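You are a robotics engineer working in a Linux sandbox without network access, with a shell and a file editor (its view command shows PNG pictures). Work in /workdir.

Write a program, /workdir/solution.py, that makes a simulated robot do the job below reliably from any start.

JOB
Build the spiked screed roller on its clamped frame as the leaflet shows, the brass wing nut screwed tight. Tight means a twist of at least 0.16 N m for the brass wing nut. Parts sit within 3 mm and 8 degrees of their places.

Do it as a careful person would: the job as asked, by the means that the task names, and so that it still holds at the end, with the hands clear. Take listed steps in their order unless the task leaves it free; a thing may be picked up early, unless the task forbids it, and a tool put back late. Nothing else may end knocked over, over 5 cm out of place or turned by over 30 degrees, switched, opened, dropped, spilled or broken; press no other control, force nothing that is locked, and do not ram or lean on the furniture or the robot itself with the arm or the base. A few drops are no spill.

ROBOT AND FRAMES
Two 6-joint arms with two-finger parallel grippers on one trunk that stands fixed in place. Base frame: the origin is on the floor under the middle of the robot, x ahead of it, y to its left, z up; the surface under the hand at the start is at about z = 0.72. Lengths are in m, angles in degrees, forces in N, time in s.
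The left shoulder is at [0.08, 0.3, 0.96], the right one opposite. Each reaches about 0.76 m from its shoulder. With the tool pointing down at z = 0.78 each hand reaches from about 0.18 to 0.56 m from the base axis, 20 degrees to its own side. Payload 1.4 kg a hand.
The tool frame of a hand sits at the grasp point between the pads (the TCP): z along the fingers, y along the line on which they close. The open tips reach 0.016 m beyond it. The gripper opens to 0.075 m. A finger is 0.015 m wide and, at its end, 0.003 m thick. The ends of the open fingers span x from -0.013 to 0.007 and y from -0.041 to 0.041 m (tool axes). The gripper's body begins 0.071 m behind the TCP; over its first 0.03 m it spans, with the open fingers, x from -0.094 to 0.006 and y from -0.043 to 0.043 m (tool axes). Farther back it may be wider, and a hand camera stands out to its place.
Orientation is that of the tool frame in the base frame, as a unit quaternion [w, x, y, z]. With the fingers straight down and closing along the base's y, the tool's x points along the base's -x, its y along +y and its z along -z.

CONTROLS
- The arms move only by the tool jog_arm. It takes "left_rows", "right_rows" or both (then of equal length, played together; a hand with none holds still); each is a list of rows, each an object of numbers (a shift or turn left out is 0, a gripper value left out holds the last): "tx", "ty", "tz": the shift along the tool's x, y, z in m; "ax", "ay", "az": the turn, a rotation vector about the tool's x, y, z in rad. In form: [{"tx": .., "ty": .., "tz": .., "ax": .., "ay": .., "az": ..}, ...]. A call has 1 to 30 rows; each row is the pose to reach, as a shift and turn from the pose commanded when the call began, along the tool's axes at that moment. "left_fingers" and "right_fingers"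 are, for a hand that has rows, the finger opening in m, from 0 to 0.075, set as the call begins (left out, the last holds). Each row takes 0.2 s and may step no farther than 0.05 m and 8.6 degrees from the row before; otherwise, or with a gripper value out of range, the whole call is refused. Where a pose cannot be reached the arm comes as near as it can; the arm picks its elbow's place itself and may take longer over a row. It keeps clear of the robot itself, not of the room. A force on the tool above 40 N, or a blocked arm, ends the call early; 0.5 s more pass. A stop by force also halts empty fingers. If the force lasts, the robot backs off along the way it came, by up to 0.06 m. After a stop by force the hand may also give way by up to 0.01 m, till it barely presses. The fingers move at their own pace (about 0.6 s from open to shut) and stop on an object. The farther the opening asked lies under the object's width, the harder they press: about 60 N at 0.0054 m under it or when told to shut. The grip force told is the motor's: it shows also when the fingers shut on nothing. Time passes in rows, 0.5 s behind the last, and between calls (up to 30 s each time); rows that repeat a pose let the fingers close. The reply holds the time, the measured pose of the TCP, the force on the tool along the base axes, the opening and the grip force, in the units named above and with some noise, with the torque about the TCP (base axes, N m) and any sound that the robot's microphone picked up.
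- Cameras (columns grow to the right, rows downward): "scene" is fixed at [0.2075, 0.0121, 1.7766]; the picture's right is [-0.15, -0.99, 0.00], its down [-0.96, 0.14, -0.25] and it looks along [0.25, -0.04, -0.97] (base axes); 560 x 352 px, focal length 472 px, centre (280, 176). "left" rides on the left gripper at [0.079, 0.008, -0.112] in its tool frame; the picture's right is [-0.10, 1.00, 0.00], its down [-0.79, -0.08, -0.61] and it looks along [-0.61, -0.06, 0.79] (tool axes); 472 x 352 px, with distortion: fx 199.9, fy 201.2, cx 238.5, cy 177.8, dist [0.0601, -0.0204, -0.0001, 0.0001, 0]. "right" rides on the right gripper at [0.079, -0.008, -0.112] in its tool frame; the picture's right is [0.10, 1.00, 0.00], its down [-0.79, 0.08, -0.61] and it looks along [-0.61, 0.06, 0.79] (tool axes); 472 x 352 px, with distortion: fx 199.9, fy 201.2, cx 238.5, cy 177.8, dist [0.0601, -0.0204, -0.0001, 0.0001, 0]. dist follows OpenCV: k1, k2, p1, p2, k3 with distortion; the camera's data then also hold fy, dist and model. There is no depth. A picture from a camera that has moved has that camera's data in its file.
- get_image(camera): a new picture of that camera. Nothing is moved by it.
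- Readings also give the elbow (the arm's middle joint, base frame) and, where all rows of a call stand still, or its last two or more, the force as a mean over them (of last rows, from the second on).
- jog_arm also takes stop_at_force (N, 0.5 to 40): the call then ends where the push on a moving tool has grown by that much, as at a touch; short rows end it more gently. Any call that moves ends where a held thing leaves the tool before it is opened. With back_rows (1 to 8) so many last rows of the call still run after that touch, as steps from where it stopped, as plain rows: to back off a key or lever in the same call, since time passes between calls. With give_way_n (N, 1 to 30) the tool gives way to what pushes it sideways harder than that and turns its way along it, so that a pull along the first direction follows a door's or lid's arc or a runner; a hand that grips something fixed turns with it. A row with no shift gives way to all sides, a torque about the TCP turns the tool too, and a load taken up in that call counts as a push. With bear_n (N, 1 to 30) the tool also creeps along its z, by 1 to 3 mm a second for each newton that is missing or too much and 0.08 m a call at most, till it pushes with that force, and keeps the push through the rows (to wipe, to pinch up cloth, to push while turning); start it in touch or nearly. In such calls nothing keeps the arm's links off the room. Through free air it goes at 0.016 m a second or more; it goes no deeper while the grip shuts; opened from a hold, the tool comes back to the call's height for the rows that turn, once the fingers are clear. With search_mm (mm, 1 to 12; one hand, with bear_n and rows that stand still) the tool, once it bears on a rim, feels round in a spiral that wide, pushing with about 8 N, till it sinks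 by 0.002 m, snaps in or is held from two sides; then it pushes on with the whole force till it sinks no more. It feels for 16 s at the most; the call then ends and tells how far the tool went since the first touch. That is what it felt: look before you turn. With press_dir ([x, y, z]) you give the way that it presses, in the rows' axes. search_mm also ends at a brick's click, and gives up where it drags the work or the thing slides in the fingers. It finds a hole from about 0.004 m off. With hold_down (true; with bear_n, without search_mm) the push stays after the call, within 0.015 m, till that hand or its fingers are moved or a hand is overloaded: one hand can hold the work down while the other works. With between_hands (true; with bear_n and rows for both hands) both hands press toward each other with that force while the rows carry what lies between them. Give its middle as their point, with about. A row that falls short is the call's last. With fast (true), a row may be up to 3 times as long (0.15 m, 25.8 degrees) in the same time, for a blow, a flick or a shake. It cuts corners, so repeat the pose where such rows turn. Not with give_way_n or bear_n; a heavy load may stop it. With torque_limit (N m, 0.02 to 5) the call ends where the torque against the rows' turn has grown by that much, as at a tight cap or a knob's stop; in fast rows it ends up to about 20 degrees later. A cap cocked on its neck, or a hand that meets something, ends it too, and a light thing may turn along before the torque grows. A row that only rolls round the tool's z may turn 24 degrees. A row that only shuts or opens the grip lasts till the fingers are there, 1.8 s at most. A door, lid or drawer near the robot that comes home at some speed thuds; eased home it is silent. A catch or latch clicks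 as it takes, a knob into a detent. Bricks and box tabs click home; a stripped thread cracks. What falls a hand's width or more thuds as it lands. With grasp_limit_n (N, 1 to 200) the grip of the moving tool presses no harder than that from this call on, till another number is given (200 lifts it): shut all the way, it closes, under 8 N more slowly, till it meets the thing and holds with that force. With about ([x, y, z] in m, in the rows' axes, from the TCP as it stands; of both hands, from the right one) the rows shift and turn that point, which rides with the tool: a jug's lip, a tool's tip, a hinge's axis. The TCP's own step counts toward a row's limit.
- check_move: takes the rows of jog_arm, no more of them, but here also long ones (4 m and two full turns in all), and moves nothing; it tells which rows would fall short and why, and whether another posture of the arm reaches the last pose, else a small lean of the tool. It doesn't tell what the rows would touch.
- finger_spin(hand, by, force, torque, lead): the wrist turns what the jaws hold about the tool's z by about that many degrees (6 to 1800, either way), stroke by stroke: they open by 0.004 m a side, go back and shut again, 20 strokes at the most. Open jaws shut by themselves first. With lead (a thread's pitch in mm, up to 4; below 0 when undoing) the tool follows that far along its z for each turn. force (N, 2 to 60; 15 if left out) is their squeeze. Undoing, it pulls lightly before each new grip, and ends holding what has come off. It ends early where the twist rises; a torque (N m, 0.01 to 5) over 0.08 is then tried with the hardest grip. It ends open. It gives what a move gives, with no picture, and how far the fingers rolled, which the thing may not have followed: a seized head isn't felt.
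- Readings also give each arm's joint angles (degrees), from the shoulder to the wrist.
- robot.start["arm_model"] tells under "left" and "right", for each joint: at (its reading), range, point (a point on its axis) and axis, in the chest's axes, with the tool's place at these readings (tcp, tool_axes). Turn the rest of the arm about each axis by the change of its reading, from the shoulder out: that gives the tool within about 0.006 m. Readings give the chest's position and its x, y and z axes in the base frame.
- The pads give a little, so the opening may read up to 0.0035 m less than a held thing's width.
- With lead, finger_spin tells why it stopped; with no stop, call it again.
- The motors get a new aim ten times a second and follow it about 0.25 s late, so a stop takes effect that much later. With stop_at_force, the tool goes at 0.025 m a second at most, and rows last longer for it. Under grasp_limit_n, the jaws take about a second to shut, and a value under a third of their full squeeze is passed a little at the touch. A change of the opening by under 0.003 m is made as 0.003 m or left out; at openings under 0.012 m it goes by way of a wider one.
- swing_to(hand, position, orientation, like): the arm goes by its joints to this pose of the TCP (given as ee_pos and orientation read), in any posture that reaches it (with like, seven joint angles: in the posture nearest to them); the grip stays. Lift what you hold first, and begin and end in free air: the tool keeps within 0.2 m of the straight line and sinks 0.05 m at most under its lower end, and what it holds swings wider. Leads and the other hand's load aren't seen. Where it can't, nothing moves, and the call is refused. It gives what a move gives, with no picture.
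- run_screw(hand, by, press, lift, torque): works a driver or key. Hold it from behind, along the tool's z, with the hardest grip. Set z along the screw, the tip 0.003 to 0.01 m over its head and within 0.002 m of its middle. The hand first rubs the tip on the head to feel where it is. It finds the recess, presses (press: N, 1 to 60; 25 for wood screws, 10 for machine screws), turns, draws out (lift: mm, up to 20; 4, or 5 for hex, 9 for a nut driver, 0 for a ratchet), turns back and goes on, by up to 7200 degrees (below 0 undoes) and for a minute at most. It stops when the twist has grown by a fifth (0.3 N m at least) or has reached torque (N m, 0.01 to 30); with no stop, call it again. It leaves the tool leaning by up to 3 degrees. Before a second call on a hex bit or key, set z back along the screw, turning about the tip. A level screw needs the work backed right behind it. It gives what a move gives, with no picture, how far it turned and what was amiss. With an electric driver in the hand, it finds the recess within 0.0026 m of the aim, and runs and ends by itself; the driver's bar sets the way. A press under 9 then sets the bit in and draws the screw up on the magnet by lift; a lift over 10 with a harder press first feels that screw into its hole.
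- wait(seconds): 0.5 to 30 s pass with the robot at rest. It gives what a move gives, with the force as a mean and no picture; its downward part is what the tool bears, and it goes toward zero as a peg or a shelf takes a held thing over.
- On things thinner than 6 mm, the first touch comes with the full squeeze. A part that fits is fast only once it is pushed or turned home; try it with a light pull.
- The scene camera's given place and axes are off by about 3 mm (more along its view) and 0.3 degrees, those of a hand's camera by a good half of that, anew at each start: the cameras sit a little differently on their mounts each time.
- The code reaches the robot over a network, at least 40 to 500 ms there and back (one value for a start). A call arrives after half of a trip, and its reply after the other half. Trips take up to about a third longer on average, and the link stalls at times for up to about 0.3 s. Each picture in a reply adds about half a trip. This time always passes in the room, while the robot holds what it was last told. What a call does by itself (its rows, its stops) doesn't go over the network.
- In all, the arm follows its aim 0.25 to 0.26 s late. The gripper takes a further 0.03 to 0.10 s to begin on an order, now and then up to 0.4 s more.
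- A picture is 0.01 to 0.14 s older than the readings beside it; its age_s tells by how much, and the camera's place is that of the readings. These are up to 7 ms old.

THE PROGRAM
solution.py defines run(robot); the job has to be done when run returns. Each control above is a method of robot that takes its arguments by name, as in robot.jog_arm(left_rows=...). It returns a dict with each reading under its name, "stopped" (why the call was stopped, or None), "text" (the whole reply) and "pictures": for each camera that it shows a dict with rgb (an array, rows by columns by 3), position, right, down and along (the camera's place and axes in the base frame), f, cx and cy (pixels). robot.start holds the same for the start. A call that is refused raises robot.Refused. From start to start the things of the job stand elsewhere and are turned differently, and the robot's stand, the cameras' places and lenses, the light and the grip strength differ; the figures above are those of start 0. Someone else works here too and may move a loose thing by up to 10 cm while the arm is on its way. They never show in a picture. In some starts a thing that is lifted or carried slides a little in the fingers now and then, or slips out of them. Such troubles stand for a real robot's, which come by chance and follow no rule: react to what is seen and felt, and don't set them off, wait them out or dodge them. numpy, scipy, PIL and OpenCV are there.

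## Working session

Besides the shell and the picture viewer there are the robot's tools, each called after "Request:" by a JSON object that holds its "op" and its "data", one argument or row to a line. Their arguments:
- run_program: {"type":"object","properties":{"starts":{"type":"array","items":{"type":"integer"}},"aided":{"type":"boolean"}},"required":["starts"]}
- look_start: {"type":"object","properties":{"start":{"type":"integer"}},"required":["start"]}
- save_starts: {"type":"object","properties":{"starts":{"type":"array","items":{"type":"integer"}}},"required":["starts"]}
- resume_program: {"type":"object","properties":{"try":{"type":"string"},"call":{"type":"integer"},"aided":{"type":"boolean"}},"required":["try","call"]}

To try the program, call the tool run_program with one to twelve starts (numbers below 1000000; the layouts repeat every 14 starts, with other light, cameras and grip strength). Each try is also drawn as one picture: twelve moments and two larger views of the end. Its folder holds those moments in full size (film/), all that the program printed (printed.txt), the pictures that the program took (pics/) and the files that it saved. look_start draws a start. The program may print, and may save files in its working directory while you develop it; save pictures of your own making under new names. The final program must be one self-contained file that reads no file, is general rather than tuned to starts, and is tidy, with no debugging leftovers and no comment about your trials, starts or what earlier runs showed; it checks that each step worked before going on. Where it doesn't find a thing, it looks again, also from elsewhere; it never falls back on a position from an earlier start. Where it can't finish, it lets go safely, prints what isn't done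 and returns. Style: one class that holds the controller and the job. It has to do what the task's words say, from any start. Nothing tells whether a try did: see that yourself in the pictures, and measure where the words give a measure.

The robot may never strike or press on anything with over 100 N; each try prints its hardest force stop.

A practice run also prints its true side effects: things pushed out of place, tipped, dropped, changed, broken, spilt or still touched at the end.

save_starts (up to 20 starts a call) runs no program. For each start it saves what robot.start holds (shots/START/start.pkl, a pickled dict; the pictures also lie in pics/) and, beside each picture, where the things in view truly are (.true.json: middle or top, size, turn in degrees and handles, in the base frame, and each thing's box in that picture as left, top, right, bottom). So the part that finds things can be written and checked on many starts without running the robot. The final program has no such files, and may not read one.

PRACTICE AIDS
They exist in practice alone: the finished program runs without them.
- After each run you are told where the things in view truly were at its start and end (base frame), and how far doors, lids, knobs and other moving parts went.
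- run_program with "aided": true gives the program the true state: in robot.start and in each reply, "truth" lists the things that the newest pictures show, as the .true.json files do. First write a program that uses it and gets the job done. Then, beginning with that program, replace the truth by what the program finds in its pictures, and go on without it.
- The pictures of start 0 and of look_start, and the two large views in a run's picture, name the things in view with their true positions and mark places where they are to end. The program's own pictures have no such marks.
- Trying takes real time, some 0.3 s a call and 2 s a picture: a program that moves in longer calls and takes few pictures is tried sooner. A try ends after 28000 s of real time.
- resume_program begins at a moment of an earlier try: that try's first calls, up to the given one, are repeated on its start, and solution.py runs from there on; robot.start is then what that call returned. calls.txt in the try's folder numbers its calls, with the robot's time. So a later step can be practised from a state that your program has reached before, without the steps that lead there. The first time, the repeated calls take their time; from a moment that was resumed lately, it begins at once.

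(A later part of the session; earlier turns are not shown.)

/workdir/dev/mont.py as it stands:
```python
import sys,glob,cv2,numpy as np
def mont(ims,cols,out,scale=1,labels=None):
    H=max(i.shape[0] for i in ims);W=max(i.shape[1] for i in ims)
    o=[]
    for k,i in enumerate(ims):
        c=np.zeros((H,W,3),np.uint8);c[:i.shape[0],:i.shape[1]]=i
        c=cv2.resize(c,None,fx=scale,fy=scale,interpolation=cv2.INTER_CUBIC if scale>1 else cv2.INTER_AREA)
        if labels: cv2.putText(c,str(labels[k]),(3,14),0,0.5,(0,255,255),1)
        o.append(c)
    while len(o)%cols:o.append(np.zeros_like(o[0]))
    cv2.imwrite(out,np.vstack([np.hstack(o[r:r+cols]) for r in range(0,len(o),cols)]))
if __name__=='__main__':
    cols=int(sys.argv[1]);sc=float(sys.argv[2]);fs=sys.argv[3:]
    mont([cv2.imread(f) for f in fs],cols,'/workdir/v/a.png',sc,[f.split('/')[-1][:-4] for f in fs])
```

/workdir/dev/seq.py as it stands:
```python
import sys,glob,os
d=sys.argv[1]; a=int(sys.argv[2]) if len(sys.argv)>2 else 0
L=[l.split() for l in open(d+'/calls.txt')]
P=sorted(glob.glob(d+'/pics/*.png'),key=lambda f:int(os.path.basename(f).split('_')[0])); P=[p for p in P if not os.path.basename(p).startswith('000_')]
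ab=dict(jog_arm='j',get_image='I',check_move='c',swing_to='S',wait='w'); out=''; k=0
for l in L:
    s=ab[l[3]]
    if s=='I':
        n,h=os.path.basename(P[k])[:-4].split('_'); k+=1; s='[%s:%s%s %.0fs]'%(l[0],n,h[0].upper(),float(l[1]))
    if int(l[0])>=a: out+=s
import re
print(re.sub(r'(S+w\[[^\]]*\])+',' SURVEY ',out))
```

Request:
{"op": "run_program", "data": {
  "starts": [406,407,408,410,411,412,413,414,418,419,423,430]
}}

```text
start 406: the program ran to its end; ended at 1326 s after 688 calls; force stops 0; side effects: none; picture: runs/073_start406/film.png
truly, at the start (base frame, m): six-sided core middle [0.508, -0.156, 0.798], turned -96.0 degrees; spike ring middle [0.308, -0.086, 0.728], turned 174.0 degrees; spike ring middle [0.394, -0.1, 0.728], turned -7.0 degrees; spike ring middle [0.439, 0.061, 0.728], turned -27.0 degrees; spike ring middle [0.443, 0.186, 0.728], turned -119.0 degrees; spike ring middle [0.33, 0.232, 0.728], turned 45.0 degrees; spike ring middle [0.539, 0.131, 0.728], turned -2.0 degrees; spike ring middle [0.633, 0.009, 0.728], turned 121.0 degrees; spike ring middle [0.645, 0.155, 0.728], turned -83.0 degrees; end disc middle [0.574, -0.259, 0.726], turned 6.0 degrees; end disc middle [0.433, -0.184, 0.726], turned 179.0 degrees; steel collar middle [0.424, -0.308, 0.725], turned -45.0 degrees; brass wing nut middle [0.434, -0.378, 0.728], turned 26.0 degrees; square walnut block middle [0.413, 0.342, 0.73], turned -91.0 degrees; short walnut block middle [0.343, 0.325, 0.73], turned -91.0 degrees; short walnut block middle [0.483, 0.325, 0.73], turned -89.0 degrees
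truly, at the end (base frame, m): spike ring middle [0.458, -0.05, 0.798], turned 129.0 degrees; spike ring middle [0.458, -0.05, 0.782], turned 9.0 degrees; spike ring middle [0.458, -0.05, 0.814], turned 9.0 degrees; spike ring middle [0.458, -0.05, 0.845], turned -111.0 degrees; spike ring middle [0.458, -0.05, 0.861], turned 9.0 degrees; spike ring middle [0.458, -0.05, 0.829], turned 9.0 degrees; spike ring middle [0.458, -0.049, 0.893], turned 129.0 degrees; spike ring middle [0.458, -0.05, 0.877], turned -171.0 degrees; end disc middle [0.458, -0.05, 0.768], turned 50.0 degrees; end disc middle [0.458, -0.05, 0.908], turned 139.0 degrees; steel collar middle [0.458, -0.05, 0.919], turned 51.0 degrees; brass wing nut middle [0.458, -0.05, 0.936], turned -131.0 degrees; blue mailer left front ear middle [0.315, -0.593, 0.721], turned to -0.0 degrees (shut 90.0, open 0.0); long walnut block middle [0.343, 0.445, 0.73], turned -90.0 degrees; blue mailer left inner wall middle [0.396, -0.514, 0.721], turned to -0.0 degrees (shut 90.0, open 0.0); blue mailer left wall top middle [0.396, -0.547, 0.721], turned to -0.0 degrees (shut 90.0, open 0.0)
truly, parts that move: blue mailer left inner wall turns from 90 (shut) to 0 (open) degrees: -0 at the start, -0 to -0 on the way, -0 at the end; blue mailer left wall top turns from 90 (shut) to 0 (open) degrees: -0 at the start, -0 to -0 on the way, -0 at the end; blue mailer left outer wall turns from 90 (shut) to 0 (open) degrees: -0 at the start, -0 to -0 on the way, -0 at the end; blue mailer left front ear turns from 90 (shut) to 0 (open) degrees: -0 at the start, -0 to -0 on the way, -0 at the end; blue mailer front wall turns from 90 (shut) to 0 (open) degrees: 0 at the start, 0 to 0 on the way, 0 at the end
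The roller is built and its nut is tight.

start 407: the program ran to its end; ended at 1046 s after 631 calls; force stops 0; side effects: none; picture: runs/073_start407/film.png
truly, at the start (base frame, m): six-sided core middle [0.526, -0.189, 0.798], turned -88.0 degrees; spike ring middle [0.405, 0.155, 0.728], turned -117.0 degrees; spike ring middle [0.293, 0.177, 0.728], turned 63.0 degrees; spike ring middle [0.56, -0.032, 0.728], turned -152.0 degrees; spike ring middle [0.368, -0.032, 0.728], turned 18.0 degrees; spike ring middle [0.478, 0.058, 0.728], turned -106.0 degrees; spike ring middle [0.286, 0.062, 0.728], turned 154.0 degrees; spike ring middle [0.498, -0.273, 0.728], turned 73.0 degrees; spike ring middle [0.542, 0.157, 0.728], turned -94.0 degrees; end disc middle [0.338, -0.38, 0.726], turned 70.0 degrees; end disc middle [0.42, -0.287, 0.726], turned -127.0 degrees; steel collar middle [0.318, -0.147, 0.725], turned 157.0 degrees; brass wing nut middle [0.261, -0.163, 0.728], turned 22.0 degrees; square walnut block middle [0.363, 0.292, 0.73], turned -91.0 degrees; short walnut block middle [0.433, 0.275, 0.73], turned -89.0 degrees; long walnut block middle [0.363, 0.395, 0.73], turned -89.0 degrees
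truly, at the end (base frame, m): six-sided core middle [0.408, -0.101, 0.838], turned -61.0 degrees; spike ring middle [0.408, -0.1, 0.814], turned -120.0 degrees; spike ring middle [0.408, -0.1, 0.861], turned -1.0 degrees; spike ring middle [0.408, -0.1, 0.893], turned -121.0 degrees; spike ring middle [0.408, -0.1, 0.877], turned 119.0 degrees; spike ring middle [0.408, -0.1, 0.829], turned -60.0 degrees; spike ring middle [0.408, -0.1, 0.798], turned 120.0 degrees; spike ring middle [0.408, -0.1, 0.782], turned 60.0 degrees; spike ring middle [0.408, -0.1, 0.845], turned -121.0 degrees; end disc middle [0.408, -0.1, 0.768], turned 161.0 degrees; end disc middle [0.407, -0.1, 0.908], turned -39.0 degrees; steel collar middle [0.408, -0.099, 0.919], turned 154.0 degrees; brass wing nut middle [0.408, -0.1, 0.936], turned -129.0 degrees; blue mailer left front ear middle [0.265, -0.643, 0.721], turned to -0.0 degrees (shut 90.0, open 0.0); long walnut block middle [0.293, 0.395, 0.73], turned -90.0 degrees; blue mailer left inner wall middle [0.346, -0.564, 0.721], turned to -0.0 degrees (shut 90.0, open 0.0)
truly, parts that move: blue mailer left inner wall turns from 90 (shut) to 0 (open) degrees: -0 at the start, -0 to -0 on the way, -0 at the end; blue mailer front wall turns from 90 (shut) to 0 (open) degrees: 0 at the start, 0 to 0 on the way, 0 at the end; blue mailer left back ear turns from 90 (shut) to 0 (open) degrees: 0 at the start, 0 to 0 on the way, 0 at the end; blue mailer left front ear turns from 90 (shut) to 0 (open) degrees: -0 at the start, -0 to -0 on the way, -0 at the end; blue mailer left wall top turns from 90 (shut) to 0 (open) degrees: -0 at the start, -0 to -0 on the way, -0 at the end; blue mailer left outer wall turns from 90 (shut) to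 0 (open) degrees: -0 at the start, -0 to -0 on the way, -0 at the end
The roller is built and its nut is tight.

start 408: the program ran to its end; ended at 1177 s after 662 calls; force stops 0; side effects: none; picture: runs/073_start408/film.png
truly, at the start (base frame, m): six-sided core middle [0.591, 0.018, 0.798], turned -83.0 degrees; spike ring middle [0.398, 0.105, 0.728], turned 107.0 degrees; spike ring middle [0.326, 0.29, 0.728], turned -100.0 degrees; spike ring middle [0.442, -0.09, 0.728], turned 170.0 degrees; spike ring middle [0.434, 0.29, 0.728], turned 30.0 degrees; spike ring middle [0.402, -0.006, 0.728], turned -103.0 degrees; spike ring middle [0.573, 0.288, 0.728], turned 105.0 degrees; spike ring middle [0.34, 0.196, 0.728], turned -11.0 degrees; spike ring middle [0.552, 0.172, 0.728], turned -6.0 degrees; end disc middle [0.318, -0.013, 0.726], turned -99.0 degrees; end disc middle [0.53, -0.191, 0.726], turned -137.0 degrees; steel collar middle [0.521, -0.059, 0.725], turned -53.0 degrees; brass wing nut middle [0.356, -0.148, 0.728], turned -90.0 degrees; blue mailer left inner wall middle [0.396, -0.414, 0.721], turned to -0.0 degrees (shut 90.0, open 0.0); short walnut block middle [0.343, 0.425, 0.73], turned -91.0 degrees; square walnut block middle [0.413, 0.442, 0.73], turned -91.0 degrees
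truly, at the end (base frame, m): spike ring middle [0.458, 0.05, 0.845], turned -172.0 degrees; spike ring middle [0.458, 0.05, 0.829], turned -111.0 degrees; spike ring middle [0.458, 0.05, 0.782], turned -171.0 degrees; spike ring middle [0.458, 0.05, 0.861], turned -52.0 degrees; spike ring middle [0.458, 0.05, 0.798], turned -111.0 degrees; spike ring middle [0.458, 0.05, 0.893], turned 128.0 degrees; spike ring middle [0.458, 0.05, 0.814], turned -51.0 degrees; spike ring middle [0.458, 0.05, 0.877], turned 8.0 degrees; end disc middle [0.458, 0.05, 0.908], turned -88.0 degrees; end disc middle [0.458, 0.05, 0.768], turned -66.0 degrees; steel collar middle [0.459, 0.05, 0.919], turned -73.0 degrees; brass wing nut middle [0.458, 0.05, 0.936], turned 170.0 degrees; blue mailer left front ear middle [0.315, -0.493, 0.721], turned to -0.0 degrees (shut 90.0, open 0.0); blue mailer front wall middle [0.314, -0.6, 0.721], turned to 0.0 degrees (shut 90.0, open 0.0); long walnut block middle [0.343, 0.545, 0.73], turned -90.0 degrees; short walnut block middle [0.343, 0.425, 0.73], turned -91.0 degrees
truly, parts that move: blue mailer left inner wall turns from 90 (shut) to 0 (open) degrees: -0 at the start, -0 to -0 on the way, -0 at the end; blue mailer left wall top turns from 90 (shut) to 0 (open) degrees: -0 at the start, -0 to -0 on the way, -0 at the end; blue mailer left front ear turns from 90 (shut) to 0 (open) degrees: -0 at the start, -0 to -0 on the way, -0 at the end; blue mailer front wall turns from 90 (shut) to 0 (open) degrees: 0 at the start, 0 to 0 on the way, 0 at the end; blue mailer left outer wall turns from 90 (shut) to 0 (open) degrees: -0 at the start, -0 to -0 on the way, -0 at the end; blue mailer left back ear turns from 90 (shut) to 0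 (open) degrees: 0 at the start, 0 to 0 on the way, 0 at the end
The roller is built and its nut is tight.

start 410: the program ran to its end; ended at 1164 s after 655 calls; force stops 0; side effects: none; picture: runs/073_start410/film.png
truly, at the start (base frame, m): six-sided core middle [0.585, 0.01, 0.798], turned -70.0 degrees; spike ring middle [0.406, -0.075, 0.728], turned -130.0 degrees; spike ring middle [0.319, 0.319, 0.728], turned 162.0 degrees; spike ring middle [0.412, 0.384, 0.728], turned 77.0 degrees; spike ring middle [0.383, 0.145, 0.728], turned -25.0 degrees; spike ring middle [0.543, 0.266, 0.728], turned -99.0 degrees; spike ring middle [0.662, 0.286, 0.728], turned -123.0 degrees; spike ring middle [0.665, 0.14, 0.728], turned -107.0 degrees; spike ring middle [0.447, 0.264, 0.728], turned -75.0 degrees; end disc middle [0.399, 0.066, 0.726], turned 89.0 degrees; end disc middle [0.329, 0.052, 0.726], turned -108.0 degrees; steel collar middle [0.477, -0.055, 0.725], turned 78.0 degrees; brass wing nut middle [0.298, 0.144, 0.728], turned 163.0 degrees; blue mailer left inner wall middle [0.396, -0.364, 0.721], turned to -0.0 degrees (shut 90.0, open 0.0); blue mailer left wall top middle [0.396, -0.397, 0.721], turned to -0.0 degrees (shut 90.0, open 0.0); blue mailer left outer wall middle [0.396, -0.431, 0.721], turned to -0.0 degrees (shut 90.0, open 0.0)
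truly, at the end (base frame, m): spike ring middle [0.458, 0.1, 0.829], turned -170.0 degrees; spike ring middle [0.458, 0.1, 0.861], turned -170.0 degrees; spike ring middle [0.458, 0.1, 0.877], turned 130.0 degrees; spike ring middle [0.458, 0.1, 0.782], turned -50.0 degrees; spike ring middle [0.458, 0.1, 0.814], turned -110.0 degrees; spike ring middle [0.458, 0.1, 0.845], turned -110.0 degrees; spike ring middle [0.458, 0.1, 0.893], turned -109.0 degrees; spike ring middle [0.458, 0.1, 0.798], turned -110.0 degrees; end disc middle [0.458, 0.1, 0.768], turned 29.0 degrees; end disc middle [0.458, 0.1, 0.908], turned -107.0 degrees; steel collar middle [0.458, 0.1, 0.919], turned 83.0 degrees; brass wing nut middle [0.458, 0.1, 0.936], turned -10.0 degrees; blue mailer front wall middle [0.314, -0.55, 0.721], turned to 0.0 degrees (shut 90.0, open 0.0); blue mailer left front ear middle [0.315, -0.443, 0.721], turned to -0.0 degrees (shut 90.0, open 0.0); short walnut block middle [0.343, 0.475, 0.73], turned -91.0 degrees; long walnut block middle [0.343, 0.595, 0.73], turned -90.0 degrees
truly, parts that move: blue mailer left inner wall turns from 90 (shut) to 0 (open) degrees: -0 at the start, -0 to -0 on the way, -0 at the end; blue mailer left wall top turns from 90 (shut) to 0 (open) degrees: -0 at the start, -0 to -0 on the way, -0 at the end; blue mailer left outer wall turns from 90 (shut) to 0 (open) degrees: -0 at the start, -0 to -0 on the way, -0 at the end; blue mailer front wall turns from 90 (shut) to 0 (open) degrees: 0 at the start, 0 to 0 on the way, 0 at the end; blue mailer left front ear turns from 90 (shut) to 0 (open) degrees: -0 at the start, -0 to -0 on the way, -0 at the end; blue mailer right front ear turns from 90 (shut) to 0 (open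) degrees: -0 at the start, -0 to -0 on the way, -0 at the end
The roller is built and its nut is tight.

start 411: the program ran to its end; ended at 1298 s after 779 calls; force stops 0; side effects: none; picture: runs/073_start411/film.png
truly, at the start (base frame, m): six-sided core middle [0.561, -0.228, 0.798], turned -121.0 degrees; spike ring middle [0.388, 0.024, 0.728], turned 163.0 degrees; spike ring middle [0.314, -0.121, 0.728], turned -75.0 degrees; spike ring middle [0.66, 0.005, 0.728], turned 6.0 degrees; spike ring middle [0.582, 0.185, 0.728], turned -68.0 degrees; spike ring middle [0.625, 0.092, 0.728], turned 178.0 degrees; spike ring middle [0.332, 0.168, 0.728], turned 126.0 degrees; spike ring middle [0.46, -0.196, 0.728], turned 21.0 degrees; spike ring middle [0.421, 0.144, 0.728], turned -8.0 degrees; end disc middle [0.405, -0.054, 0.726], turned -167.0 degrees; end disc middle [0.393, -0.379, 0.726], turned 76.0 degrees; steel collar middle [0.417, -0.319, 0.725], turned 48.0 degrees; brass wing nut middle [0.49, -0.042, 0.728], turned 98.0 degrees; square walnut block middle [0.413, 0.292, 0.73], turned -91.0 degrees; short walnut block middle [0.343, 0.275, 0.73], turned -91.0 degrees; short walnut block middle [0.483, 0.275, 0.73], turned -89.0 degrees
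truly, at the end (base frame, m): spike ring middle [0.458, -0.1, 0.814], turned -180.0 degrees; spike ring middle [0.458, -0.1, 0.829], turned -60.0 degrees; spike ring middle [0.458, -0.1, 0.877], turned 1.0 degrees; spike ring middle [0.458, -0.1, 0.893], turned 180.0 degrees; spike ring middle [0.458, -0.1, 0.845], turned -180.0 degrees; spike ring middle [0.458, -0.1, 0.798], turned 60.0 degrees; spike ring middle [0.458, -0.1, 0.782], turned 0.0 degrees; spike ring middle [0.458, -0.1, 0.861], turned 0.0 degrees; end disc middle [0.459, -0.1, 0.908], turned -167.0 degrees; end disc middle [0.458, -0.1, 0.768], turned 175.0 degrees; steel collar middle [0.458, -0.1, 0.919], turned 137.0 degrees; brass wing nut middle [0.458, -0.1, 0.936], turned -19.0 degrees; blue mailer left front ear middle [0.315, -0.643, 0.721], turned to -0.0 degrees (shut 90.0, open 0.0); long walnut block middle [0.343, 0.395, 0.73], turned -90.0 degrees; blue mailer left inner wall middle [0.396, -0.564, 0.721], turned to -0.0 degrees (shut 90.0, open 0.0); blue mailer left wall top middle [0.396, -0.597, 0.721], turned to -0.0 degrees (shut 90.0, open 0.0)
truly, parts that move: blue mailer left inner wall turns from 90 (shut) to 0 (open) degrees: -0 at the start, -0 to -0 on the way, -0 at the end; blue mailer left front ear turns from 90 (shut) to 0 (open) degrees: -0 at the start, -0 to -0 on the way, -0 at the end; blue mailer left wall top turns from 90 (shut) to 0 (open) degrees: -0 at the start, -0 to -0 on the way, -0 at the end
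Setback: the ring is not where it was
The roller is built and its nut is tight.

start 412: the program ran to its end; ended at 1169 s after 731 calls; force stops 0; side effects: none; picture: runs/073_start412/film.png
truly, at the start (base frame, m): six-sided core middle [0.624, -0.022, 0.798], turned -72.0 degrees; spike ring middle [0.468, 0.161, 0.728], turned -169.0 degrees; spike ring middle [0.291, 0.292, 0.728], turned -61.0 degrees; spike ring middle [0.557, 0.327, 0.728], turned 98.0 degrees; spike ring middle [0.443, 0.303, 0.728], turned -92.0 degrees; spike ring middle [0.594, 0.104, 0.728], turned -91.0 degrees; spike ring middle [0.367, 0.156, 0.728], turned -42.0 degrees; spike ring middle [0.582, 0.228, 0.728], turned 52.0 degrees; spike ring middle [0.357, 0.044, 0.728], turned 38.0 degrees; end disc middle [0.28, 0.128, 0.726], turned 133.0 degrees; end disc middle [0.484, -0.209, 0.726], turned -149.0 degrees; steel collar middle [0.349, -0.076, 0.725], turned -17.0 degrees; brass wing nut middle [0.332, -0.188, 0.728], turned 176.0 degrees; blue mailer left inner wall middle [0.396, -0.414, 0.721], turned to -0.0 degrees (shut 90.0, open 0.0); short walnut block middle [0.343, 0.425, 0.73], turned -91.0 degrees; square walnut block middle [0.413, 0.442, 0.73], turned -91.0 degrees
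truly, at the end (base frame, m): spike ring middle [0.458, 0.05, 0.845], turned -171.0 degrees; spike ring middle [0.458, 0.05, 0.814], turned -111.0 degrees; spike ring middle [0.458, 0.05, 0.877], turned 129.0 degrees; spike ring middle [0.458, 0.05, 0.829], turned -171.0 degrees; spike ring middle [0.458, 0.05, 0.893], turned -51.0 degrees; spike ring middle [0.458, 0.05, 0.798], turned -51.0 degrees; spike ring middle [0.458, 0.05, 0.861], turned 69.0 degrees; spike ring middle [0.458, 0.05, 0.782], turned 9.0 degrees; end disc middle [0.458, 0.05, 0.908], turned 153.0 degrees; end disc middle [0.458, 0.05, 0.768], turned -36.0 degrees; steel collar middle [0.458, 0.05, 0.919], turned -8.0 degrees; brass wing nut middle [0.458, 0.05, 0.936], turned 62.0 degrees; blue mailer left front ear middle [0.315, -0.493, 0.721], turned to -0.0 degrees (shut 90.0, open 0.0); long walnut block middle [0.343, 0.545, 0.73], turned -90.0 degrees; blue mailer front wall middle [0.314, -0.6, 0.721], turned to 0.0 degrees (shut 90.0, open 0.0); short walnut block middle [0.343, 0.425, 0.73], turned -91.0 degrees
truly, parts that move: blue mailer left inner wall turns from 90 (shut) to 0 (open) degrees: -0 at the start, -0 to -0 on the way, -0 at the end; blue mailer left wall top turns from 90 (shut) to 0 (open) degrees: -0 at the start, -0 to -0 on the way, -0 at the end; blue mailer left outer wall turns from 90 (shut) to 0 (open) degrees: -0 at the start, -0 to -0 on the way, -0 at the end; blue mailer left front ear turns from 90 (shut) to 0 (open) degrees: -0 at the start, -0 to -0 on the way, -0 at the end; blue mailer front wall turns from 90 (shut) to 0 (open) degrees: 0 at the start, 0 to 0 on the way, 0 at the end; blue mailer left back ear turns from 90 (shut) to 0 (open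) degrees: 0 at the start, 0 to 0 on the way, 0 at the end
Setback: the disc has slid in the fingers
The roller is built and its nut is tight.

start 413: the program ran to its end; ended at 1177 s after 671 calls; force stops 0; side effects: none; picture: runs/073_start413/film.png
truly, at the start (base frame, m): six-sided core middle [0.512, -0.16, 0.798], turned -119.0 degrees; spike ring middle [0.388, -0.295, 0.728], turned -140.0 degrees; spike ring middle [0.341, 0.219, 0.728], turned 44.0 degrees; spike ring middle [0.509, 0.056, 0.728], turned -85.0 degrees; spike ring middle [0.337, 0.075, 0.728], turned 55.0 degrees; spike ring middle [0.347, -0.027, 0.728], turned 168.0 degrees; spike ring middle [0.446, 0.169, 0.728], turned 67.0 degrees; spike ring middle [0.63, 0.005, 0.728], turned 56.0 degrees; spike ring middle [0.707, 0.219, 0.728], turned -29.0 degrees; end disc middle [0.391, -0.126, 0.726], turned 90.0 degrees; end disc middle [0.63, -0.082, 0.726], turned -161.0 degrees; steel collar middle [0.597, -0.145, 0.725], turned -80.0 degrees; brass wing nut middle [0.433, -0.204, 0.728], turned 157.0 degrees; square walnut block middle [0.413, 0.342, 0.73], turned -91.0 degrees; short walnut block middle [0.343, 0.325, 0.73], turned -91.0 degrees; short walnut block middle [0.483, 0.325, 0.73], turned -89.0 degrees
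truly, at the end (base frame, m): six-sided core middle [0.458, -0.051, 0.838], turned -120.0 degrees; spike ring middle [0.458, -0.051, 0.845], turned -60.0 degrees; spike ring middle [0.458, -0.051, 0.829], turned 0.0 degrees; spike ring middle [0.458, -0.051, 0.861], turned -60.0 degrees; spike ring middle [0.458, -0.051, 0.798], turned 60.0 degrees; spike ring middle [0.458, -0.051, 0.782], turned 120.0 degrees; spike ring middle [0.458, -0.051, 0.814], turned 60.0 degrees; spike ring middle [0.459, -0.051, 0.893], turned 60.0 degrees; spike ring middle [0.458, -0.051, 0.877], turned -60.0 degrees; end disc middle [0.458, -0.05, 0.768], turned 168.0 degrees; end disc middle [0.459, -0.05, 0.908], turned 151.0 degrees; brass wing nut middle [0.458, -0.05, 0.936], turned 51.0 degrees; blue mailer left front ear middle [0.315, -0.593, 0.721], turned to -0.0 degrees (shut 90.0, open 0.0); long walnut block middle [0.343, 0.445, 0.73], turned -90.0 degrees; blue mailer left inner wall middle [0.396, -0.514, 0.721], turned to -0.0 degrees (shut 90.0, open 0.0); blue mailer left wall top middle [0.396, -0.547, 0.721], turned to -0.0 degrees (shut 90.0, open 0.0)
truly, parts that move: blue mailer left inner wall turns from 90 (shut) to 0 (open) degrees: -0 at the start, -0 to -0 on the way, -0 at the end; blue mailer left front ear turns from 90 (shut) to 0 (open) degrees: -0 at the start, -0 to -0 on the way, -0 at the end; blue mailer left wall top turns from 90 (shut) to 0 (open) degrees: -0 at the start, -0 to -0 on the way, -0 at the end
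Setback: the ring has slid in the fingers
The roller is built and its nut is tight.

start 414: the program ran to its end; ended at 1342 s after 757 calls; force stops 0; side effects: none; picture: runs/073_start414/film.png
truly, at the start (base frame, m): six-sided core middle [0.599, -0.29, 0.798], turned -104.0 degrees; spike ring middle [0.329, -0.244, 0.728], turned 179.0 degrees; spike ring middle [0.251, -0.136, 0.728], turned -66.0 degrees; spike ring middle [0.501, -0.043, 0.728], turned 159.0 degrees; spike ring middle [0.292, -0.049, 0.728], turned 93.0 degrees; spike ring middle [0.445, -0.153, 0.728], turned -72.0 degrees; spike ring middle [0.404, -0.04, 0.728], turned 92.0 degrees; spike ring middle [0.409, -0.4, 0.728], turned 178.0 degrees; spike ring middle [0.58, -0.131, 0.728], turned -78.0 degrees; end disc middle [0.433, -0.522, 0.726], turned 82.0 degrees; end disc middle [0.312, -0.41, 0.726], turned 50.0 degrees; steel collar middle [0.512, -0.373, 0.725], turned -30.0 degrees; brass wing nut middle [0.57, -0.215, 0.728], turned 96.0 degrees; long walnut block middle [0.363, 0.245, 0.73], turned -89.0 degrees; long walnut block middle [0.433, 0.245, 0.73], turned -90.0 degrees; long walnut block middle [0.293, 0.245, 0.73], turned -90.0 degrees
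truly, at the end (base frame, m): spike ring middle [0.408, -0.25, 0.893], turned -138.0 degrees; spike ring middle [0.407, -0.25, 0.845], turned -140.0 degrees; spike ring middle [0.407, -0.25, 0.798], turned 160.0 degrees; spike ring middle [0.407, -0.25, 0.829], turned 40.0 degrees; spike ring middle [0.407, -0.25, 0.877], turned -20.0 degrees; spike ring middle [0.407, -0.25, 0.814], turned 40.0 degrees; spike ring middle [0.407, -0.25, 0.782], turned 160.0 degrees; spike ring middle [0.407, -0.25, 0.861], turned -20.0 degrees; end disc middle [0.408, -0.25, 0.908], turned 150.0 degrees; end disc middle [0.408, -0.25, 0.768], turned 110.0 degrees; steel collar middle [0.408, -0.25, 0.919], turned -28.0 degrees; brass wing nut middle [0.408, -0.25, 0.936], turned 30.0 degrees; parquet frame middle [0.392, 0.45, 0.736], turned -90.0 degrees; long oak block middle [0.363, 0.655, 0.73], turned -89.0 degrees; blue mailer left inner wall middle [0.346, -0.714, 0.721], turned to -0.0 degrees (shut 90.0, open 0.0); blue mailer left wall top middle [0.346, -0.747, 0.721], turned to -0.0 degrees (shut 90.0, open 0.0)
truly, parts that move: blue mailer left inner wall turns from 90 (shut) to 0 (open) degrees: -0 at the start, -0 to -0 on the way, -0 at the end; blue mailer left wall top turns from 90 (shut) to 0 (open) degrees: -0 at the start, -0 to -0 on the way, -0 at the end
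Setback: the nut is not where it was
The roller is built and its nut is tight.

start 418: the program ran to its end; ended at 1451 s after 897 calls; force stops 0; side effects: none; picture: runs/073_start418/film.png
truly, at the start (base frame, m): six-sided core middle [0.409, -0.333, 0.798], turned -142.0 degrees; spike ring middle [0.276, -0.126, 0.728], turned -67.0 degrees; spike ring middle [0.501, 0.037, 0.728], turned -25.0 degrees; spike ring middle [0.301, 0.01, 0.728], turned 7.0 degrees; spike ring middle [0.532, 0.138, 0.728], turned -85.0 degrees; spike ring middle [0.46, 0.207, 0.728], turned 7.0 degrees; spike ring middle [0.689, -0.011, 0.728], turned 147.0 degrees; spike ring middle [0.626, -0.156, 0.728], turned -40.0 degrees; spike ring middle [0.408, -0.021, 0.728], turned 17.0 degrees; end disc middle [0.356, -0.26, 0.726], turned -155.0 degrees; end disc middle [0.227, -0.209, 0.726], turned 45.0 degrees; steel collar middle [0.172, -0.146, 0.725], turned -42.0 degrees; brass wing nut middle [0.522, -0.294, 0.728], turned -92.0 degrees; peg block middle [0.409, -0.333, 0.74], turned -142.0 degrees; short walnut block middle [0.578, 0.235, 0.73], turned -136.0 degrees; roller leaflet middle [0.62, -0.393, 0.853], turned -135.0 degrees
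truly, at the end (base frame, m): spike ring middle [0.394, -0.112, 0.782], turned -121.0 degrees; spike ring middle [0.394, -0.112, 0.814], turned -1.0 degrees; spike ring middle [0.394, -0.112, 0.798], turned -61.0 degrees; spike ring middle [0.394, -0.111, 0.845], turned -59.0 degrees; spike ring middle [0.394, -0.112, 0.829], turned -1.0 degrees; spike ring middle [0.394, -0.112, 0.893], turned 121.0 degrees; spike ring middle [0.394, -0.112, 0.861], turned 1.0 degrees; spike ring middle [0.394, -0.112, 0.877], turned 1.0 degrees; end disc middle [0.394, -0.112, 0.768], turned -90.0 degrees; end disc middle [0.395, -0.112, 0.908], turned -27.0 degrees; steel collar middle [0.395, -0.112, 0.919], turned -94.0 degrees; brass wing nut middle [0.395, -0.112, 0.936], turned -30.0 degrees; walnut sample middle [0.161, -0.515, 0.728], turned -47.0 degrees; oak sample middle [0.207, -0.455, 0.728], turned -48.0 degrees; blue mailer left lid wing middle [0.076, -0.572, 0.721], turned to 0.0 degrees (shut 90.0, open 0.0); mailer leaflet middle [0.182, -0.818, 0.853], turned -135.0 degrees
truly, parts that move: blue mailer left lid wing turns from 90 (shut) to 0 (open) degrees: 0 at the start, 0 to 0 on the way, 0 at the end
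Setback: a move was cut short: stopped in row 4 (right hand): the held thing left the tool; the commanded pose is now the measured one
The roller is built and its nut is tight.

start 419: the program ran to its end; ended at 1157 s after 744 calls; force stops 0; side effects: none; picture: runs/073_start419/film.png
truly, at the start (base frame, m): six-sided core middle [0.619, -0.147, 0.798], turned -76.0 degrees; spike ring middle [0.449, 0.093, 0.728], turned -41.0 degrees; spike ring middle [0.359, 0.23, 0.728], turned 119.0 degrees; spike ring middle [0.394, -0.047, 0.728], turned 1.0 degrees; spike ring middle [0.675, 0.269, 0.728], turned 160.0 degrees; spike ring middle [0.54, 0.15, 0.728], turned -85.0 degrees; spike ring middle [0.55, 0.247, 0.728], turned 74.0 degrees; spike ring middle [0.641, 0.098, 0.728], turned -93.0 degrees; spike ring middle [0.458, 0.253, 0.728], turned 38.0 degrees; end disc middle [0.456, -0.233, 0.726], turned -127.0 degrees; end disc middle [0.481, -0.142, 0.726], turned -176.0 degrees; steel collar middle [0.494, -0.085, 0.725], turned -24.0 degrees; brass wing nut middle [0.383, -0.153, 0.728], turned -30.0 degrees; short walnut block middle [0.393, 0.375, 0.73], turned -91.0 degrees; square walnut block middle [0.463, 0.392, 0.73], turned -91.0 degrees; short walnut block middle [0.533, 0.375, 0.73], turned -89.0 degrees
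truly, at the end (base frame, m): spike ring middle [0.508, 0.0, 0.798], turned -2.0 degrees; spike ring middle [0.508, 0.0, 0.814], turned 118.0 degrees; spike ring middle [0.508, 0.0, 0.782], turned -2.0 degrees; spike ring middle [0.508, 0.0, 0.893], turned 60.0 degrees; spike ring middle [0.508, 0.0, 0.829], turned -62.0 degrees; spike ring middle [0.508, 0.0, 0.877], turned 118.0 degrees; spike ring middle [0.508, 0.0, 0.861], turned -122.0 degrees; spike ring middle [0.508, 0.0, 0.845], turned -62.0 degrees; end disc middle [0.508, 0.0, 0.768], turned -60.0 degrees; end disc middle [0.509, 0.0, 0.908], turned -157.0 degrees; steel collar middle [0.508, 0.0, 0.919], turned -55.0 degrees; brass wing nut middle [0.508, 0.0, 0.936], turned -130.0 degrees; blue mailer left front ear middle [0.365, -0.543, 0.721], turned to -0.0 degrees (shut 90.0, open 0.0); long walnut block middle [0.393, 0.495, 0.73], turned -90.0 degrees; blue mailer front wall middle [0.364, -0.65, 0.721], turned to 0.0 degrees (shut 90.0, open 0.0); short walnut block middle [0.393, 0.375, 0.73], turned -91.0 degrees
truly, parts that move: blue mailer left inner wall turns from 90 (shut) to 0 (open) degrees: -0 at the start, -0 to -0 on the way, -0 at the end; blue mailer left wall top turns from 90 (shut) to 0 (open) degrees: -0 at the start, -0 to -0 on the way, -0 at the end; blue mailer left front ear turns from 90 (shut) to 0 (open) degrees: -0 at the start, -0 to -0 on the way, -0 at the end; blue mailer front wall turns from 90 (shut) to 0 (open) degrees: 0 at the start, 0 to 0 on the way, 0 at the end; blue mailer left outer wall turns from 90 (shut) to 0 (open) degrees: -0 at the start, -0 to -0 on the way, -0 at the end
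The roller is built and its nut is tight.

start 423: the program ran to its end; ended at 1061 s after 677 calls; force stops 1, the hardest at 40 N; side effects: none; picture: runs/073_start423/film.png
truly, at the start (base frame, m): six-sided core middle [0.457, -0.191, 0.798], turned -79.0 degrees; spike ring middle [0.353, -0.025, 0.728], turned 80.0 degrees; spike ring middle [0.284, 0.075, 0.728], turned -8.0 degrees; spike ring middle [0.265, -0.279, 0.728], turned -53.0 degrees; spike ring middle [0.284, 0.163, 0.728], turned 71.0 degrees; spike ring middle [0.587, -0.148, 0.728], turned 120.0 degrees; spike ring middle [0.383, 0.116, 0.728], turned -62.0 degrees; spike ring middle [0.46, -0.02, 0.728], turned -45.0 degrees; spike ring middle [0.593, 0.069, 0.728], turned -57.0 degrees; end disc middle [0.25, -0.016, 0.726], turned 174.0 degrees; end disc middle [0.569, -0.236, 0.726], turned 0.0 degrees; brass wing nut middle [0.32, -0.18, 0.728], turned -111.0 degrees; square walnut block middle [0.363, 0.292, 0.73], turned -91.0 degrees; short walnut block middle [0.433, 0.275, 0.73], turned -89.0 degrees; long walnut block middle [0.363, 0.395, 0.73], turned -89.0 degrees; long walnut block middle [0.433, 0.395, 0.73], turned -90.0 degrees
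truly, at the end (base frame, m): six-sided core middle [0.407, -0.1, 0.838], turned -59.0 degrees; spike ring middle [0.408, -0.1, 0.814], turned 120.0 degrees; spike ring middle [0.408, -0.1, 0.782], turned -60.0 degrees; spike ring middle [0.408, -0.1, 0.861], turned -120.0 degrees; spike ring middle [0.408, -0.1, 0.845], turned 0.0 degrees; spike ring middle [0.408, -0.1, 0.893], turned 61.0 degrees; spike ring middle [0.408, -0.1, 0.798], turned -60.0 degrees; spike ring middle [0.408, -0.1, 0.877], turned 1.0 degrees; spike ring middle [0.408, -0.1, 0.829], turned -60.0 degrees; end disc middle [0.408, -0.1, 0.908], turned 112.0 degrees; end disc middle [0.408, -0.1, 0.768], turned 2.0 degrees; steel collar middle [0.408, -0.099, 0.919], turned 67.0 degrees; brass wing nut middle [0.408, -0.1, 0.936], turned -130.0 degrees; blue mailer left front ear middle [0.265, -0.643, 0.721], turned to -0.0 degrees (shut 90.0, open 0.0); long walnut block middle [0.293, 0.395, 0.73], turned -90.0 degrees; blue mailer left inner wall middle [0.346, -0.564, 0.721], turned to -0.0 degrees (shut 90.0, open 0.0)
truly, parts that move: blue mailer left inner wall turns from 90 (shut) to 0 (open) degrees: -0 at the start, -0 to -0 on the way, -0 at the end; blue mailer left front ear turns from 90 (shut) to 0 (open) degrees: -0 at the start, -0 to -0 on the way, -0 at the end; blue mailer left outer wall turns from 90 (shut) to 0 (open) degrees: -0 at the start, -0 to -0 on the way, -0 at the end; blue mailer front wall turns from 90 (shut) to 0 (open) degrees: 0 at the start, 0 to 0 on the way, 0 at the end; blue mailer left wall top turns from 90 (shut) to 0 (open) degrees: -0 at the start, -0 to -0 on the way, -0 at the end; blue mailer left back ear turns from 90 (shut) to 0 (open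) degrees: 0 at the start, 0 to 0 on the way, 0 at the end
The roller is built and its nut is tight.

start 430: the program ran to its end; ended at 1244 s after 721 calls; force stops 0; side effects: none; picture: runs/073_start430/film.png
truly, at the start (base frame, m): six-sided core middle [0.589, -0.07, 0.798], turned -69.0 degrees; spike ring middle [0.314, 0.047, 0.728], turned -113.0 degrees; spike ring middle [0.471, 0.251, 0.728], turned 134.0 degrees; spike ring middle [0.391, -0.055, 0.728], turned 35.0 degrees; spike ring middle [0.518, 0.117, 0.728], turned 163.0 degrees; spike ring middle [0.346, 0.259, 0.728], turned -97.0 degrees; spike ring middle [0.414, 0.153, 0.728], turned -31.0 degrees; spike ring middle [0.489, -0.128, 0.728], turned -171.0 degrees; spike ring middle [0.594, 0.217, 0.728], turned 157.0 degrees; end disc middle [0.386, -0.257, 0.726], turned -129.0 degrees; end disc middle [0.329, 0.18, 0.726], turned 48.0 degrees; brass wing nut middle [0.507, -0.217, 0.728], turned -139.0 degrees; short walnut block middle [0.343, 0.375, 0.73], turned -91.0 degrees; square walnut block middle [0.413, 0.392, 0.73], turned -91.0 degrees; short walnut block middle [0.483, 0.375, 0.73], turned -89.0 degrees; blue mailer left inner wall middle [0.396, -0.464, 0.721], turned to -0.0 degrees (shut 90.0, open 0.0)
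truly, at the end (base frame, m): spike ring middle [0.457, 0.0, 0.798], turned -120.0 degrees; spike ring middle [0.457, 0.0, 0.893], turned 179.0 degrees; spike ring middle [0.457, 0.0, 0.782], turned 60.0 degrees; spike ring middle [0.457, 0.0, 0.861], turned 179.0 degrees; spike ring middle [0.457, 0.0, 0.845], turned -121.0 degrees; spike ring middle [0.457, 0.0, 0.829], turned -61.0 degrees; spike ring middle [0.457, 0.0, 0.814], turned -121.0 degrees; spike ring middle [0.457, 0.0, 0.877], turned 59.0 degrees; end disc middle [0.458, 0.0, 0.768], turned -39.0 degrees; end disc middle [0.458, 0.0, 0.908], turned 46.0 degrees; steel collar middle [0.458, 0.0, 0.919], turned 179.0 degrees; brass wing nut middle [0.458, 0.0, 0.936], turned 61.0 degrees; blue mailer left front ear middle [0.315, -0.543, 0.721], turned to -0.0 degrees (shut 90.0, open 0.0); long walnut block middle [0.343, 0.495, 0.73], turned -90.0 degrees; blue mailer front wall middle [0.314, -0.65, 0.721], turned to 0.0 degrees (shut 90.0, open 0.0); blue mailer left outer wall middle [0.396, -0.531, 0.721], turned to -0.0 degrees (shut 90.0, open 0.0)
truly, parts that move: blue mailer left inner wall turns from 90 (shut) to 0 (open) degrees: -0 at the start, -0 to -0 on the way, -0 at the end; blue mailer left wall top turns from 90 (shut) to 0 (open) degrees: -0 at the start, -0 to -0 on the way, -0 at the end; blue mailer left front ear turns from 90 (shut) to 0 (open) degrees: -0 at the start, -0 to -0 on the way, -0 at the end; blue mailer front wall turns from 90 (shut) to 0 (open) degrees: 0 at the start, 0 to 0 on the way, 0 at the end; blue mailer left outer wall turns from 90 (shut) to 0 (open) degrees: -0 at the start, -0 to -0 on the way, -0 at the end
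The roller is built and its nut is tight.
```

```bash
cd /workdir; cmp solution.py runs/073_start406/solution.py && echo same; for s in 411 412 413 414 418 423; do echo "== $s"; python dev/seq.py runs/073_start$s 130 | sed -E 's/ [0-9]+s\]/]/g' | cut -c1-1700; done; grep -v "jog_arm$\|get_image$\|check_move$\|swing_to$\|wait$" runs/073_start423/calls.txt | head
```

```text
same
== 411
w[131:154L] SURVEY Sjcj[155:182R]jj[158:185R]jjjjjcjj[167:195R]jjjjjjjjjjjcj[181:211R]jcj[185:215R]j[187:217R]jjjjjcjj[196:227R]jjjjjjjjjjjjjjjjjcj[216:250R]jcj[220:255R]jj[223:258R]jjjjjjjcjjj[235:271R]jjjjjjjjjjjcj[249:286R]cj[252:290R]j[254:292R]jjcj[259:297R]jcj[263:301R]cj[266:304R]cj[269:308R]cj[272:311R]cj[275:314R]cj SURVEY Sjcj[352:395L]j[354:397L]jjjjcj[361:404L]jjjjjjjjjjcj[374:418L]cj[377:421L]jj[380:424L]jjjjjjcj[389:434L]jjjjjjjjjjjcj[403:449L]cj[406:452L]jj[409:455L]jjjjcjj[417:463L]jjjjjjjjjjjcj[431:478L]cj[434:481L]jj[437:484L]jjjjjjjjcjj[449:497L]jjjjjjjjjjjcj[463:511L]cj[466:514L]jj[469:518L]jjjjjjcjj[479:528L]jjjjjjjjjjcj[492:541L]cj[495:545L]jj[498:548L]jjjjjcjj[507:557L]jjjjjjjjcj[518:568L]cj[521:572L]jjj[525:576L]jjjjjcjjj[535:586L]jjjjjjjcj[545:596L]jcj[549:600L]j[551:603L]jjjjjjcjj[561:613L]jjjjjjjjjjcj[574:626L]cjjcj[580:633R]j[582:635R]jjjjjcj[590:643R]jjjjjjjjjjcj[603:656R]cj[606:659R]cj[609:662R]cjjcj[615:669L]jj[618:672L]jjjjjjcjjjjjjjjjjcj[638:692L]j[640:695L]jjjjjjjj[649:704L]cjjjjjjjjcj[661:716L]cj[664:719L]jj[667:722L]jjjjcjj[675:731L]jjjjjjjjjjjjjjjjjjjjjjjjjjjjjjjcj[709:765L]cjjcjj[716:773R]jjjjjjjjjjjjjjjjjjjjjjjjjjjjjjjjjjjjjjjjjjjjjjjjjjjjjjjjjcj[776:836R]jcj
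== 412
 SURVEY Sjcj[149:172R]j[151:174R]jjjjjcjjj[161:185R]jjjjjjjjcjj[173:200R]jjcjjjjjjcj[185:214R]j[187:216R]jjjjjjjcjj[198:227R]jjjjjjjjjjjcj[212:243R]jcj[216:247R]jj[219:250R]jjjjjjjcjj[230:262R]jjjjjjjjjjjjjjjjjjjjjcj[254:288R]jcj[258:293R]jjj[262:297R]jjjjcjj[270:305R]jjjjjjjjjjcj[283:319R]cj[286:323R]j[288:325R]jjjjcjj[296:333R]jjjjjjjjjcj[308:346R]cj[311:349R]jj[314:352R]jjjjjcjjj[324:363R]jjjjjjjjjjcj[337:377R]cjjcj[343:383L]j[345:385L]jjjjjcjj[354:395L]jjjjjjjjjjcj[367:408L]cj[370:411L]j[372:413L]jjjjcjjj[381:423L]jjjjjjjjjjcj[394:436L]cj[397:440L]j[399:442L]jjjjjcjj[408:451L]jjjjjjjjjcj[420:464L]cj[423:467L]jj[426:470L]jjjjcjj[434:478L]jjjjjjjjcj[445:490L]cj[448:493L]jj[451:496L]jjjjjcjjj[461:506L]jjjjjjjjcj[472:518L]jcj[476:522L]j[478:524L]jjjjjcjj[487:533L]jjjjjjjjjjjcj[501:548L]jcj[505:552L]jj[508:555L]jjjjjcjjj[518:565L]jjjjjjjjjjcj[531:579L]cjjcj[537:585R]jj[540:588R]jjjjj[546:594R]cjjjjjjjjjcj[559:608R]cj[562:611R]jj[565:614R]jjjjcjj[573:622R]jjjjjjjjjjjjjjjjjjjjjjjjjjjjjjcj[606:656R]jcjj[611:661R]jjjjjjjjjjjjjjjjjjjjjjjjjjjjjjjjjjjjjjjjjjjjjjjjjjjjjjjjjjjjjjjjjjjjjjjjjjjjjjjjjjjjjjjjjjjjjjjjjjjjjjjjjjjjjjjjjjcj[728:784R]jcj
== 413
w[131:154L] SURVEY Sjcj[152:178R]jjj[156:182R]jjjjjjcjj[166:194R]jjjjjjjjjjjcj[180:209R]jcj[184:214R]j[186:216R]jjjjjcjj[195:226R]jjjjjjjjjjjjjjjjjjcj[216:249R]jcj[220:254R]jjj[224:258R]jjjjjjjcjj[235:270R]jjjjjjjjjjcj[248:284R]cj[251:287R]j[253:290R]jjjjjcjj[262:299R]jjjjjjjjjjjcj[276:314R]cj[279:318R]jj[282:321R]jjjjjjcjjj[293:332R]jjjjjjjjjjjcj[307:347R]cj[310:350R]j[312:352R]jjjjjcjj[321:362R]jjjjjjjjjjcj[334:376R]cj[337:379R]j[339:381R]jjjjcjj[347:390R]jjjjjjjjjjcj[360:403R]cj[363:406R]j[365:409R]jjjjjcjj[374:418R]jjjjjjjjjjcj[387:432R]cjjcj[393:438L]j[395:440L]jjjjjcjjj[405:451L]jjcjjjjjjcj[417:464L]j[419:466L]jjjjjcjj[428:475L]jjjjjjjjcj[439:487L]cj[442:490L]jjj[446:494L]jjjjjjjjcjj[458:506L]jjjjjjjjcj[469:518L]cjjcj[475:524R]jjjjjjjjjcj[487:537R]j[489:539R]jjjjjjjcjjj[501:551R]jjjjjjjjjcj[513:563R]jcj[517:568R]jj[520:571R]jjjjjjcjj[530:581R]jjjjjjjjcj[541:592R]jcj[545:597R]jj[548:600R]jjjjjj[555:607R]cjjjjjjcj[565:617R]j[567:619R]jjjjjcjj[576:629R]jjjjjjjjjjjjjjjjjjjjjjjjjjjjjcj[608:662R]jcjj[613:667R]jjjjjjjjjjjjjjjjjjjjjjjjjjjjjjjjjjjjjjjjjjjjjjjjjjjjcj[668:725R]jcj
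== 414
 SURVEY Sjcj[137:161R]jj[140:164R]jjjjjjjjcjj[152:178R]jjjjjjjjjjjjcj[167:195R]jcj[171:199R]j[173:201R]jjjjjcjjj[183:212R]jjjjjjjjjjjjjjjjcj[202:234R]jcj[206:239R]jj[209:242R]jjjjjjjjcjj[221:255R]jjjjjjjjjjjcj[235:270R]cj[238:274R]j[240:276R]jjjjcjj[248:284R]jjjjjjjjjjjjcj[263:301R]cj[266:304R]jj[269:308R]jjjjcjjj[278:317R]jjjjjjjjjjjjcj[293:333R]cj[296:337R]jj[299:340R]jjjjjjjjcjj[311:352R]jjjjjjjjjjjjjcj[327:370R]cj[330:373R]jj[333:376R]jjjjjjjjcjjj[346:390R]jjjjjjjjjjjjcj[361:406R]cj[364:409R]j[366:411R]jjjjjcjjj[376:421R]jjjjjjjjjjjcj[390:436R]cj[393:439R]j[395:441R]jjjjjcjj[404:451R]jjjjjjjjjcj[416:463R]cj[419:466R]jj[422:469R]jjjjjjjjcjjj[435:483R]jjjjjjjjjcj[447:495R]jcj[451:500R]j[453:502R]jjjjjjjcjjj[465:514R]jjjjjjjjjjcj[478:528R]jcj[482:532R]j[484:534R]jjjjjcjjj[494:544R]jjjjjjjjjcj[506:557R]jcj[510:561R]jcj[514:565R]cj[517:568R]cj[520:571R]cj[523:574R]cj[526:577R]cj SURVEY Sjcj[600:653R]jjjjjjjjcj[611:665R]cjjcj[617:672L]jjjjjjjcjcj[629:684R]cj[632:687R]j[634:689R]jjjjj[640:695R]cjjjjjjcj[650:706R]j[652:708R]jjjjcj[659:715R]jjjjjjjjjjjjjjjjjjjjjjjjjjjjjjjcj[693:750R]jcjj[698:755R]jjjjjjjjjjjjjjjjjjjjjjjjjjjjjjjjjjjjjjjjjjjjjjjjjjjjjcj[754:814R]jcj
== 418
w[131:152L] SURVEY Sjcj[152:176R]j[154:178R]jjcj[159:184R]cj[162:187R]j[164:189R]jjjjjcjj[173:199R]jjjjjjjjjjjcj[187:215R]jcj[191:219R]jj[194:223R]jjjjcjjj[203:232R]jjjjjjjjjjjjjjjjcj[222:254R]jcj[226:259R]jj[229:262R]jjjjcjjj[238:272R]jjjjjjjjjjjcj[252:287R]cj[255:291R]j[257:293R]jjjjjcjj[266:302R]jjjjjjjjjjjcj[280:317R]cj[283:321R]j[285:323R]jjjjjcjj[294:332R]jjjjjjjjjjjcj[308:347R]cj[311:351R]jj[314:354R]jjjjjjcjj[324:364R]jjjjjjjjjjjcj[338:379R]cj[341:382R]j[343:384R]jjjjcjjj[352:394R]jjjjjjjjjjjcj[366:409R]cj[369:412R]jj[372:415R]jjjjjjjjcjjj[385:429R]jjjjjjjjjjcj[398:442R]cj[401:446R]jj[404:449R]jjjjjjjcjj[415:460R]jjjjjjjjjjjcj[429:475R]cj[432:478R]j[434:480R]jjjjjjcjjj[445:491R]jjjjjjjjjcj[457:504R]jcj[461:508R]jj[464:511R]jjjjjjjcjj[475:522R]jjjjjjjjjcj[487:535R]jcj[491:540R]jjjjjjjjjjcj[504:553R]jj[507:556R]jjjjjjjcj[517:566R]jjjjjjjjcj[528:578R]cj[531:581R]cj[534:584R]cj[537:587R]cj[540:590R]jcj[544:594R]jjjjjjjjcj[555:606R]cj[558:609R]jj[561:612R]jjjjjcj[569:620R]cj[572:623R]cj[575:626R]cj[578:629R]cj[581:632R]cj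 SURVEY Sjcj[658:711R]jj[661:714R]jjjjcjjjjjjjjjcj[678:731R]jcj[682:736R]jj[685:739R]jjjjjjcjjjjjcjjcj[703:757L]cj[706:760L]j[708:762L]jjjjjjj[716:771L]cjjjjjjjcj[727:782L]j[729:784L]jjjjjcjj[738:793L]jjjjjjjjjjjjjjjjjjjjjjjjjjjjjjcj[771:827L]jcjj[776:832L]jjjjjjjjjjjjjjjjjjjjjjjjjjjjjjjjjjjjjjjjjjjjjjjjjjjjjjjjjjjjjjjjjjjjjjjjjjjjjjjjjjjjjjjjjjjjjjjjjjjjjjjjjjjjjjjjjjjcj[894:954L]jcj
== 423
 SURVEY Sjcj[143:165R]jj[146:168R]jjjjjjjcjjj[158:182R]jjjjjjjjjjjjcj[173:199R]jcj[177:203R]jj[180:206R]jjjjjjcjjj[191:218R]jjjjjjjjjjjjjjjjjjjjcj[214:244R]jcj[218:249R]jj[221:252R]jjjjcjj[229:260R]jjjjjjjjjjjjcj[244:277R]cj[247:281R]jj[250:284R]jjjjjjcjj[260:294R]jjjjjjjjjjjjcj[275:311R]cj[278:314R]j[280:316R]jjjjcjj[288:325R]jjjjjjjjjjjjcj[303:341R]cj[306:344R]jj[309:348R]jjjjjcjj[318:357R]jjjjjjjjjjjjcj[333:373R]cj[336:376R]j[338:378R]jjjjjcj[346:387R]jjjjjjjjjjcj[359:401R]cj[362:404R]jj[365:407R]jjjjjjjjcjjj[378:420R]jjjjjjjjjjjjcj[393:436R]cjjcj[399:442L]j[401:444L]jjjjjjjcjjj[413:457L]jjjjjjjjjjcj[426:470L]cjcj[431:476R]cj[434:479R]cj[437:482R]jjj[441:486R]jjjjjjjjcjj[453:498R]jjjjjjjjjjcj[466:512R]jcj[470:516R]j[472:518R]jjjjjcjj[481:527R]jjjjjjjjjjjcj[495:542R]jcj[499:546R]j[501:548R]jjjcj[507:554R]j[509:556R]jjjjcjjj[518:566R]jjjjjjjjjjcj[531:579R]cj[534:582R]cj[537:585R]jcj[541:589R]jjj[545:593R]jjjjjj[552:601R]cjjjjjjcj[562:611R]jj[565:614R]jjjjjcjjj[575:624R]jjjjjjjjjjjjjjjjjjjjjjjjjjjjjjcj[608:658R]jcjj[613:664R]jjjjjjjjjjjjjjjjjjjjjjjjjjjjjjjjjjjjjjjjjjjjjjjjjjjjjjjjjjcj[674:728R]jcj
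```

```bash
cd /workdir && f(){ s=$1; shift; for n in "$@"; do ls runs/073_start$s/pics/${n}_*.png; done; }; python dev/mont.py 4 0.8 $(f 411 290 292 297 301) $(f 412 174 185 200 227) $(f 413 440 451 475 725) $(f 414 561 565 653 665)
```

```text
(no output)
```

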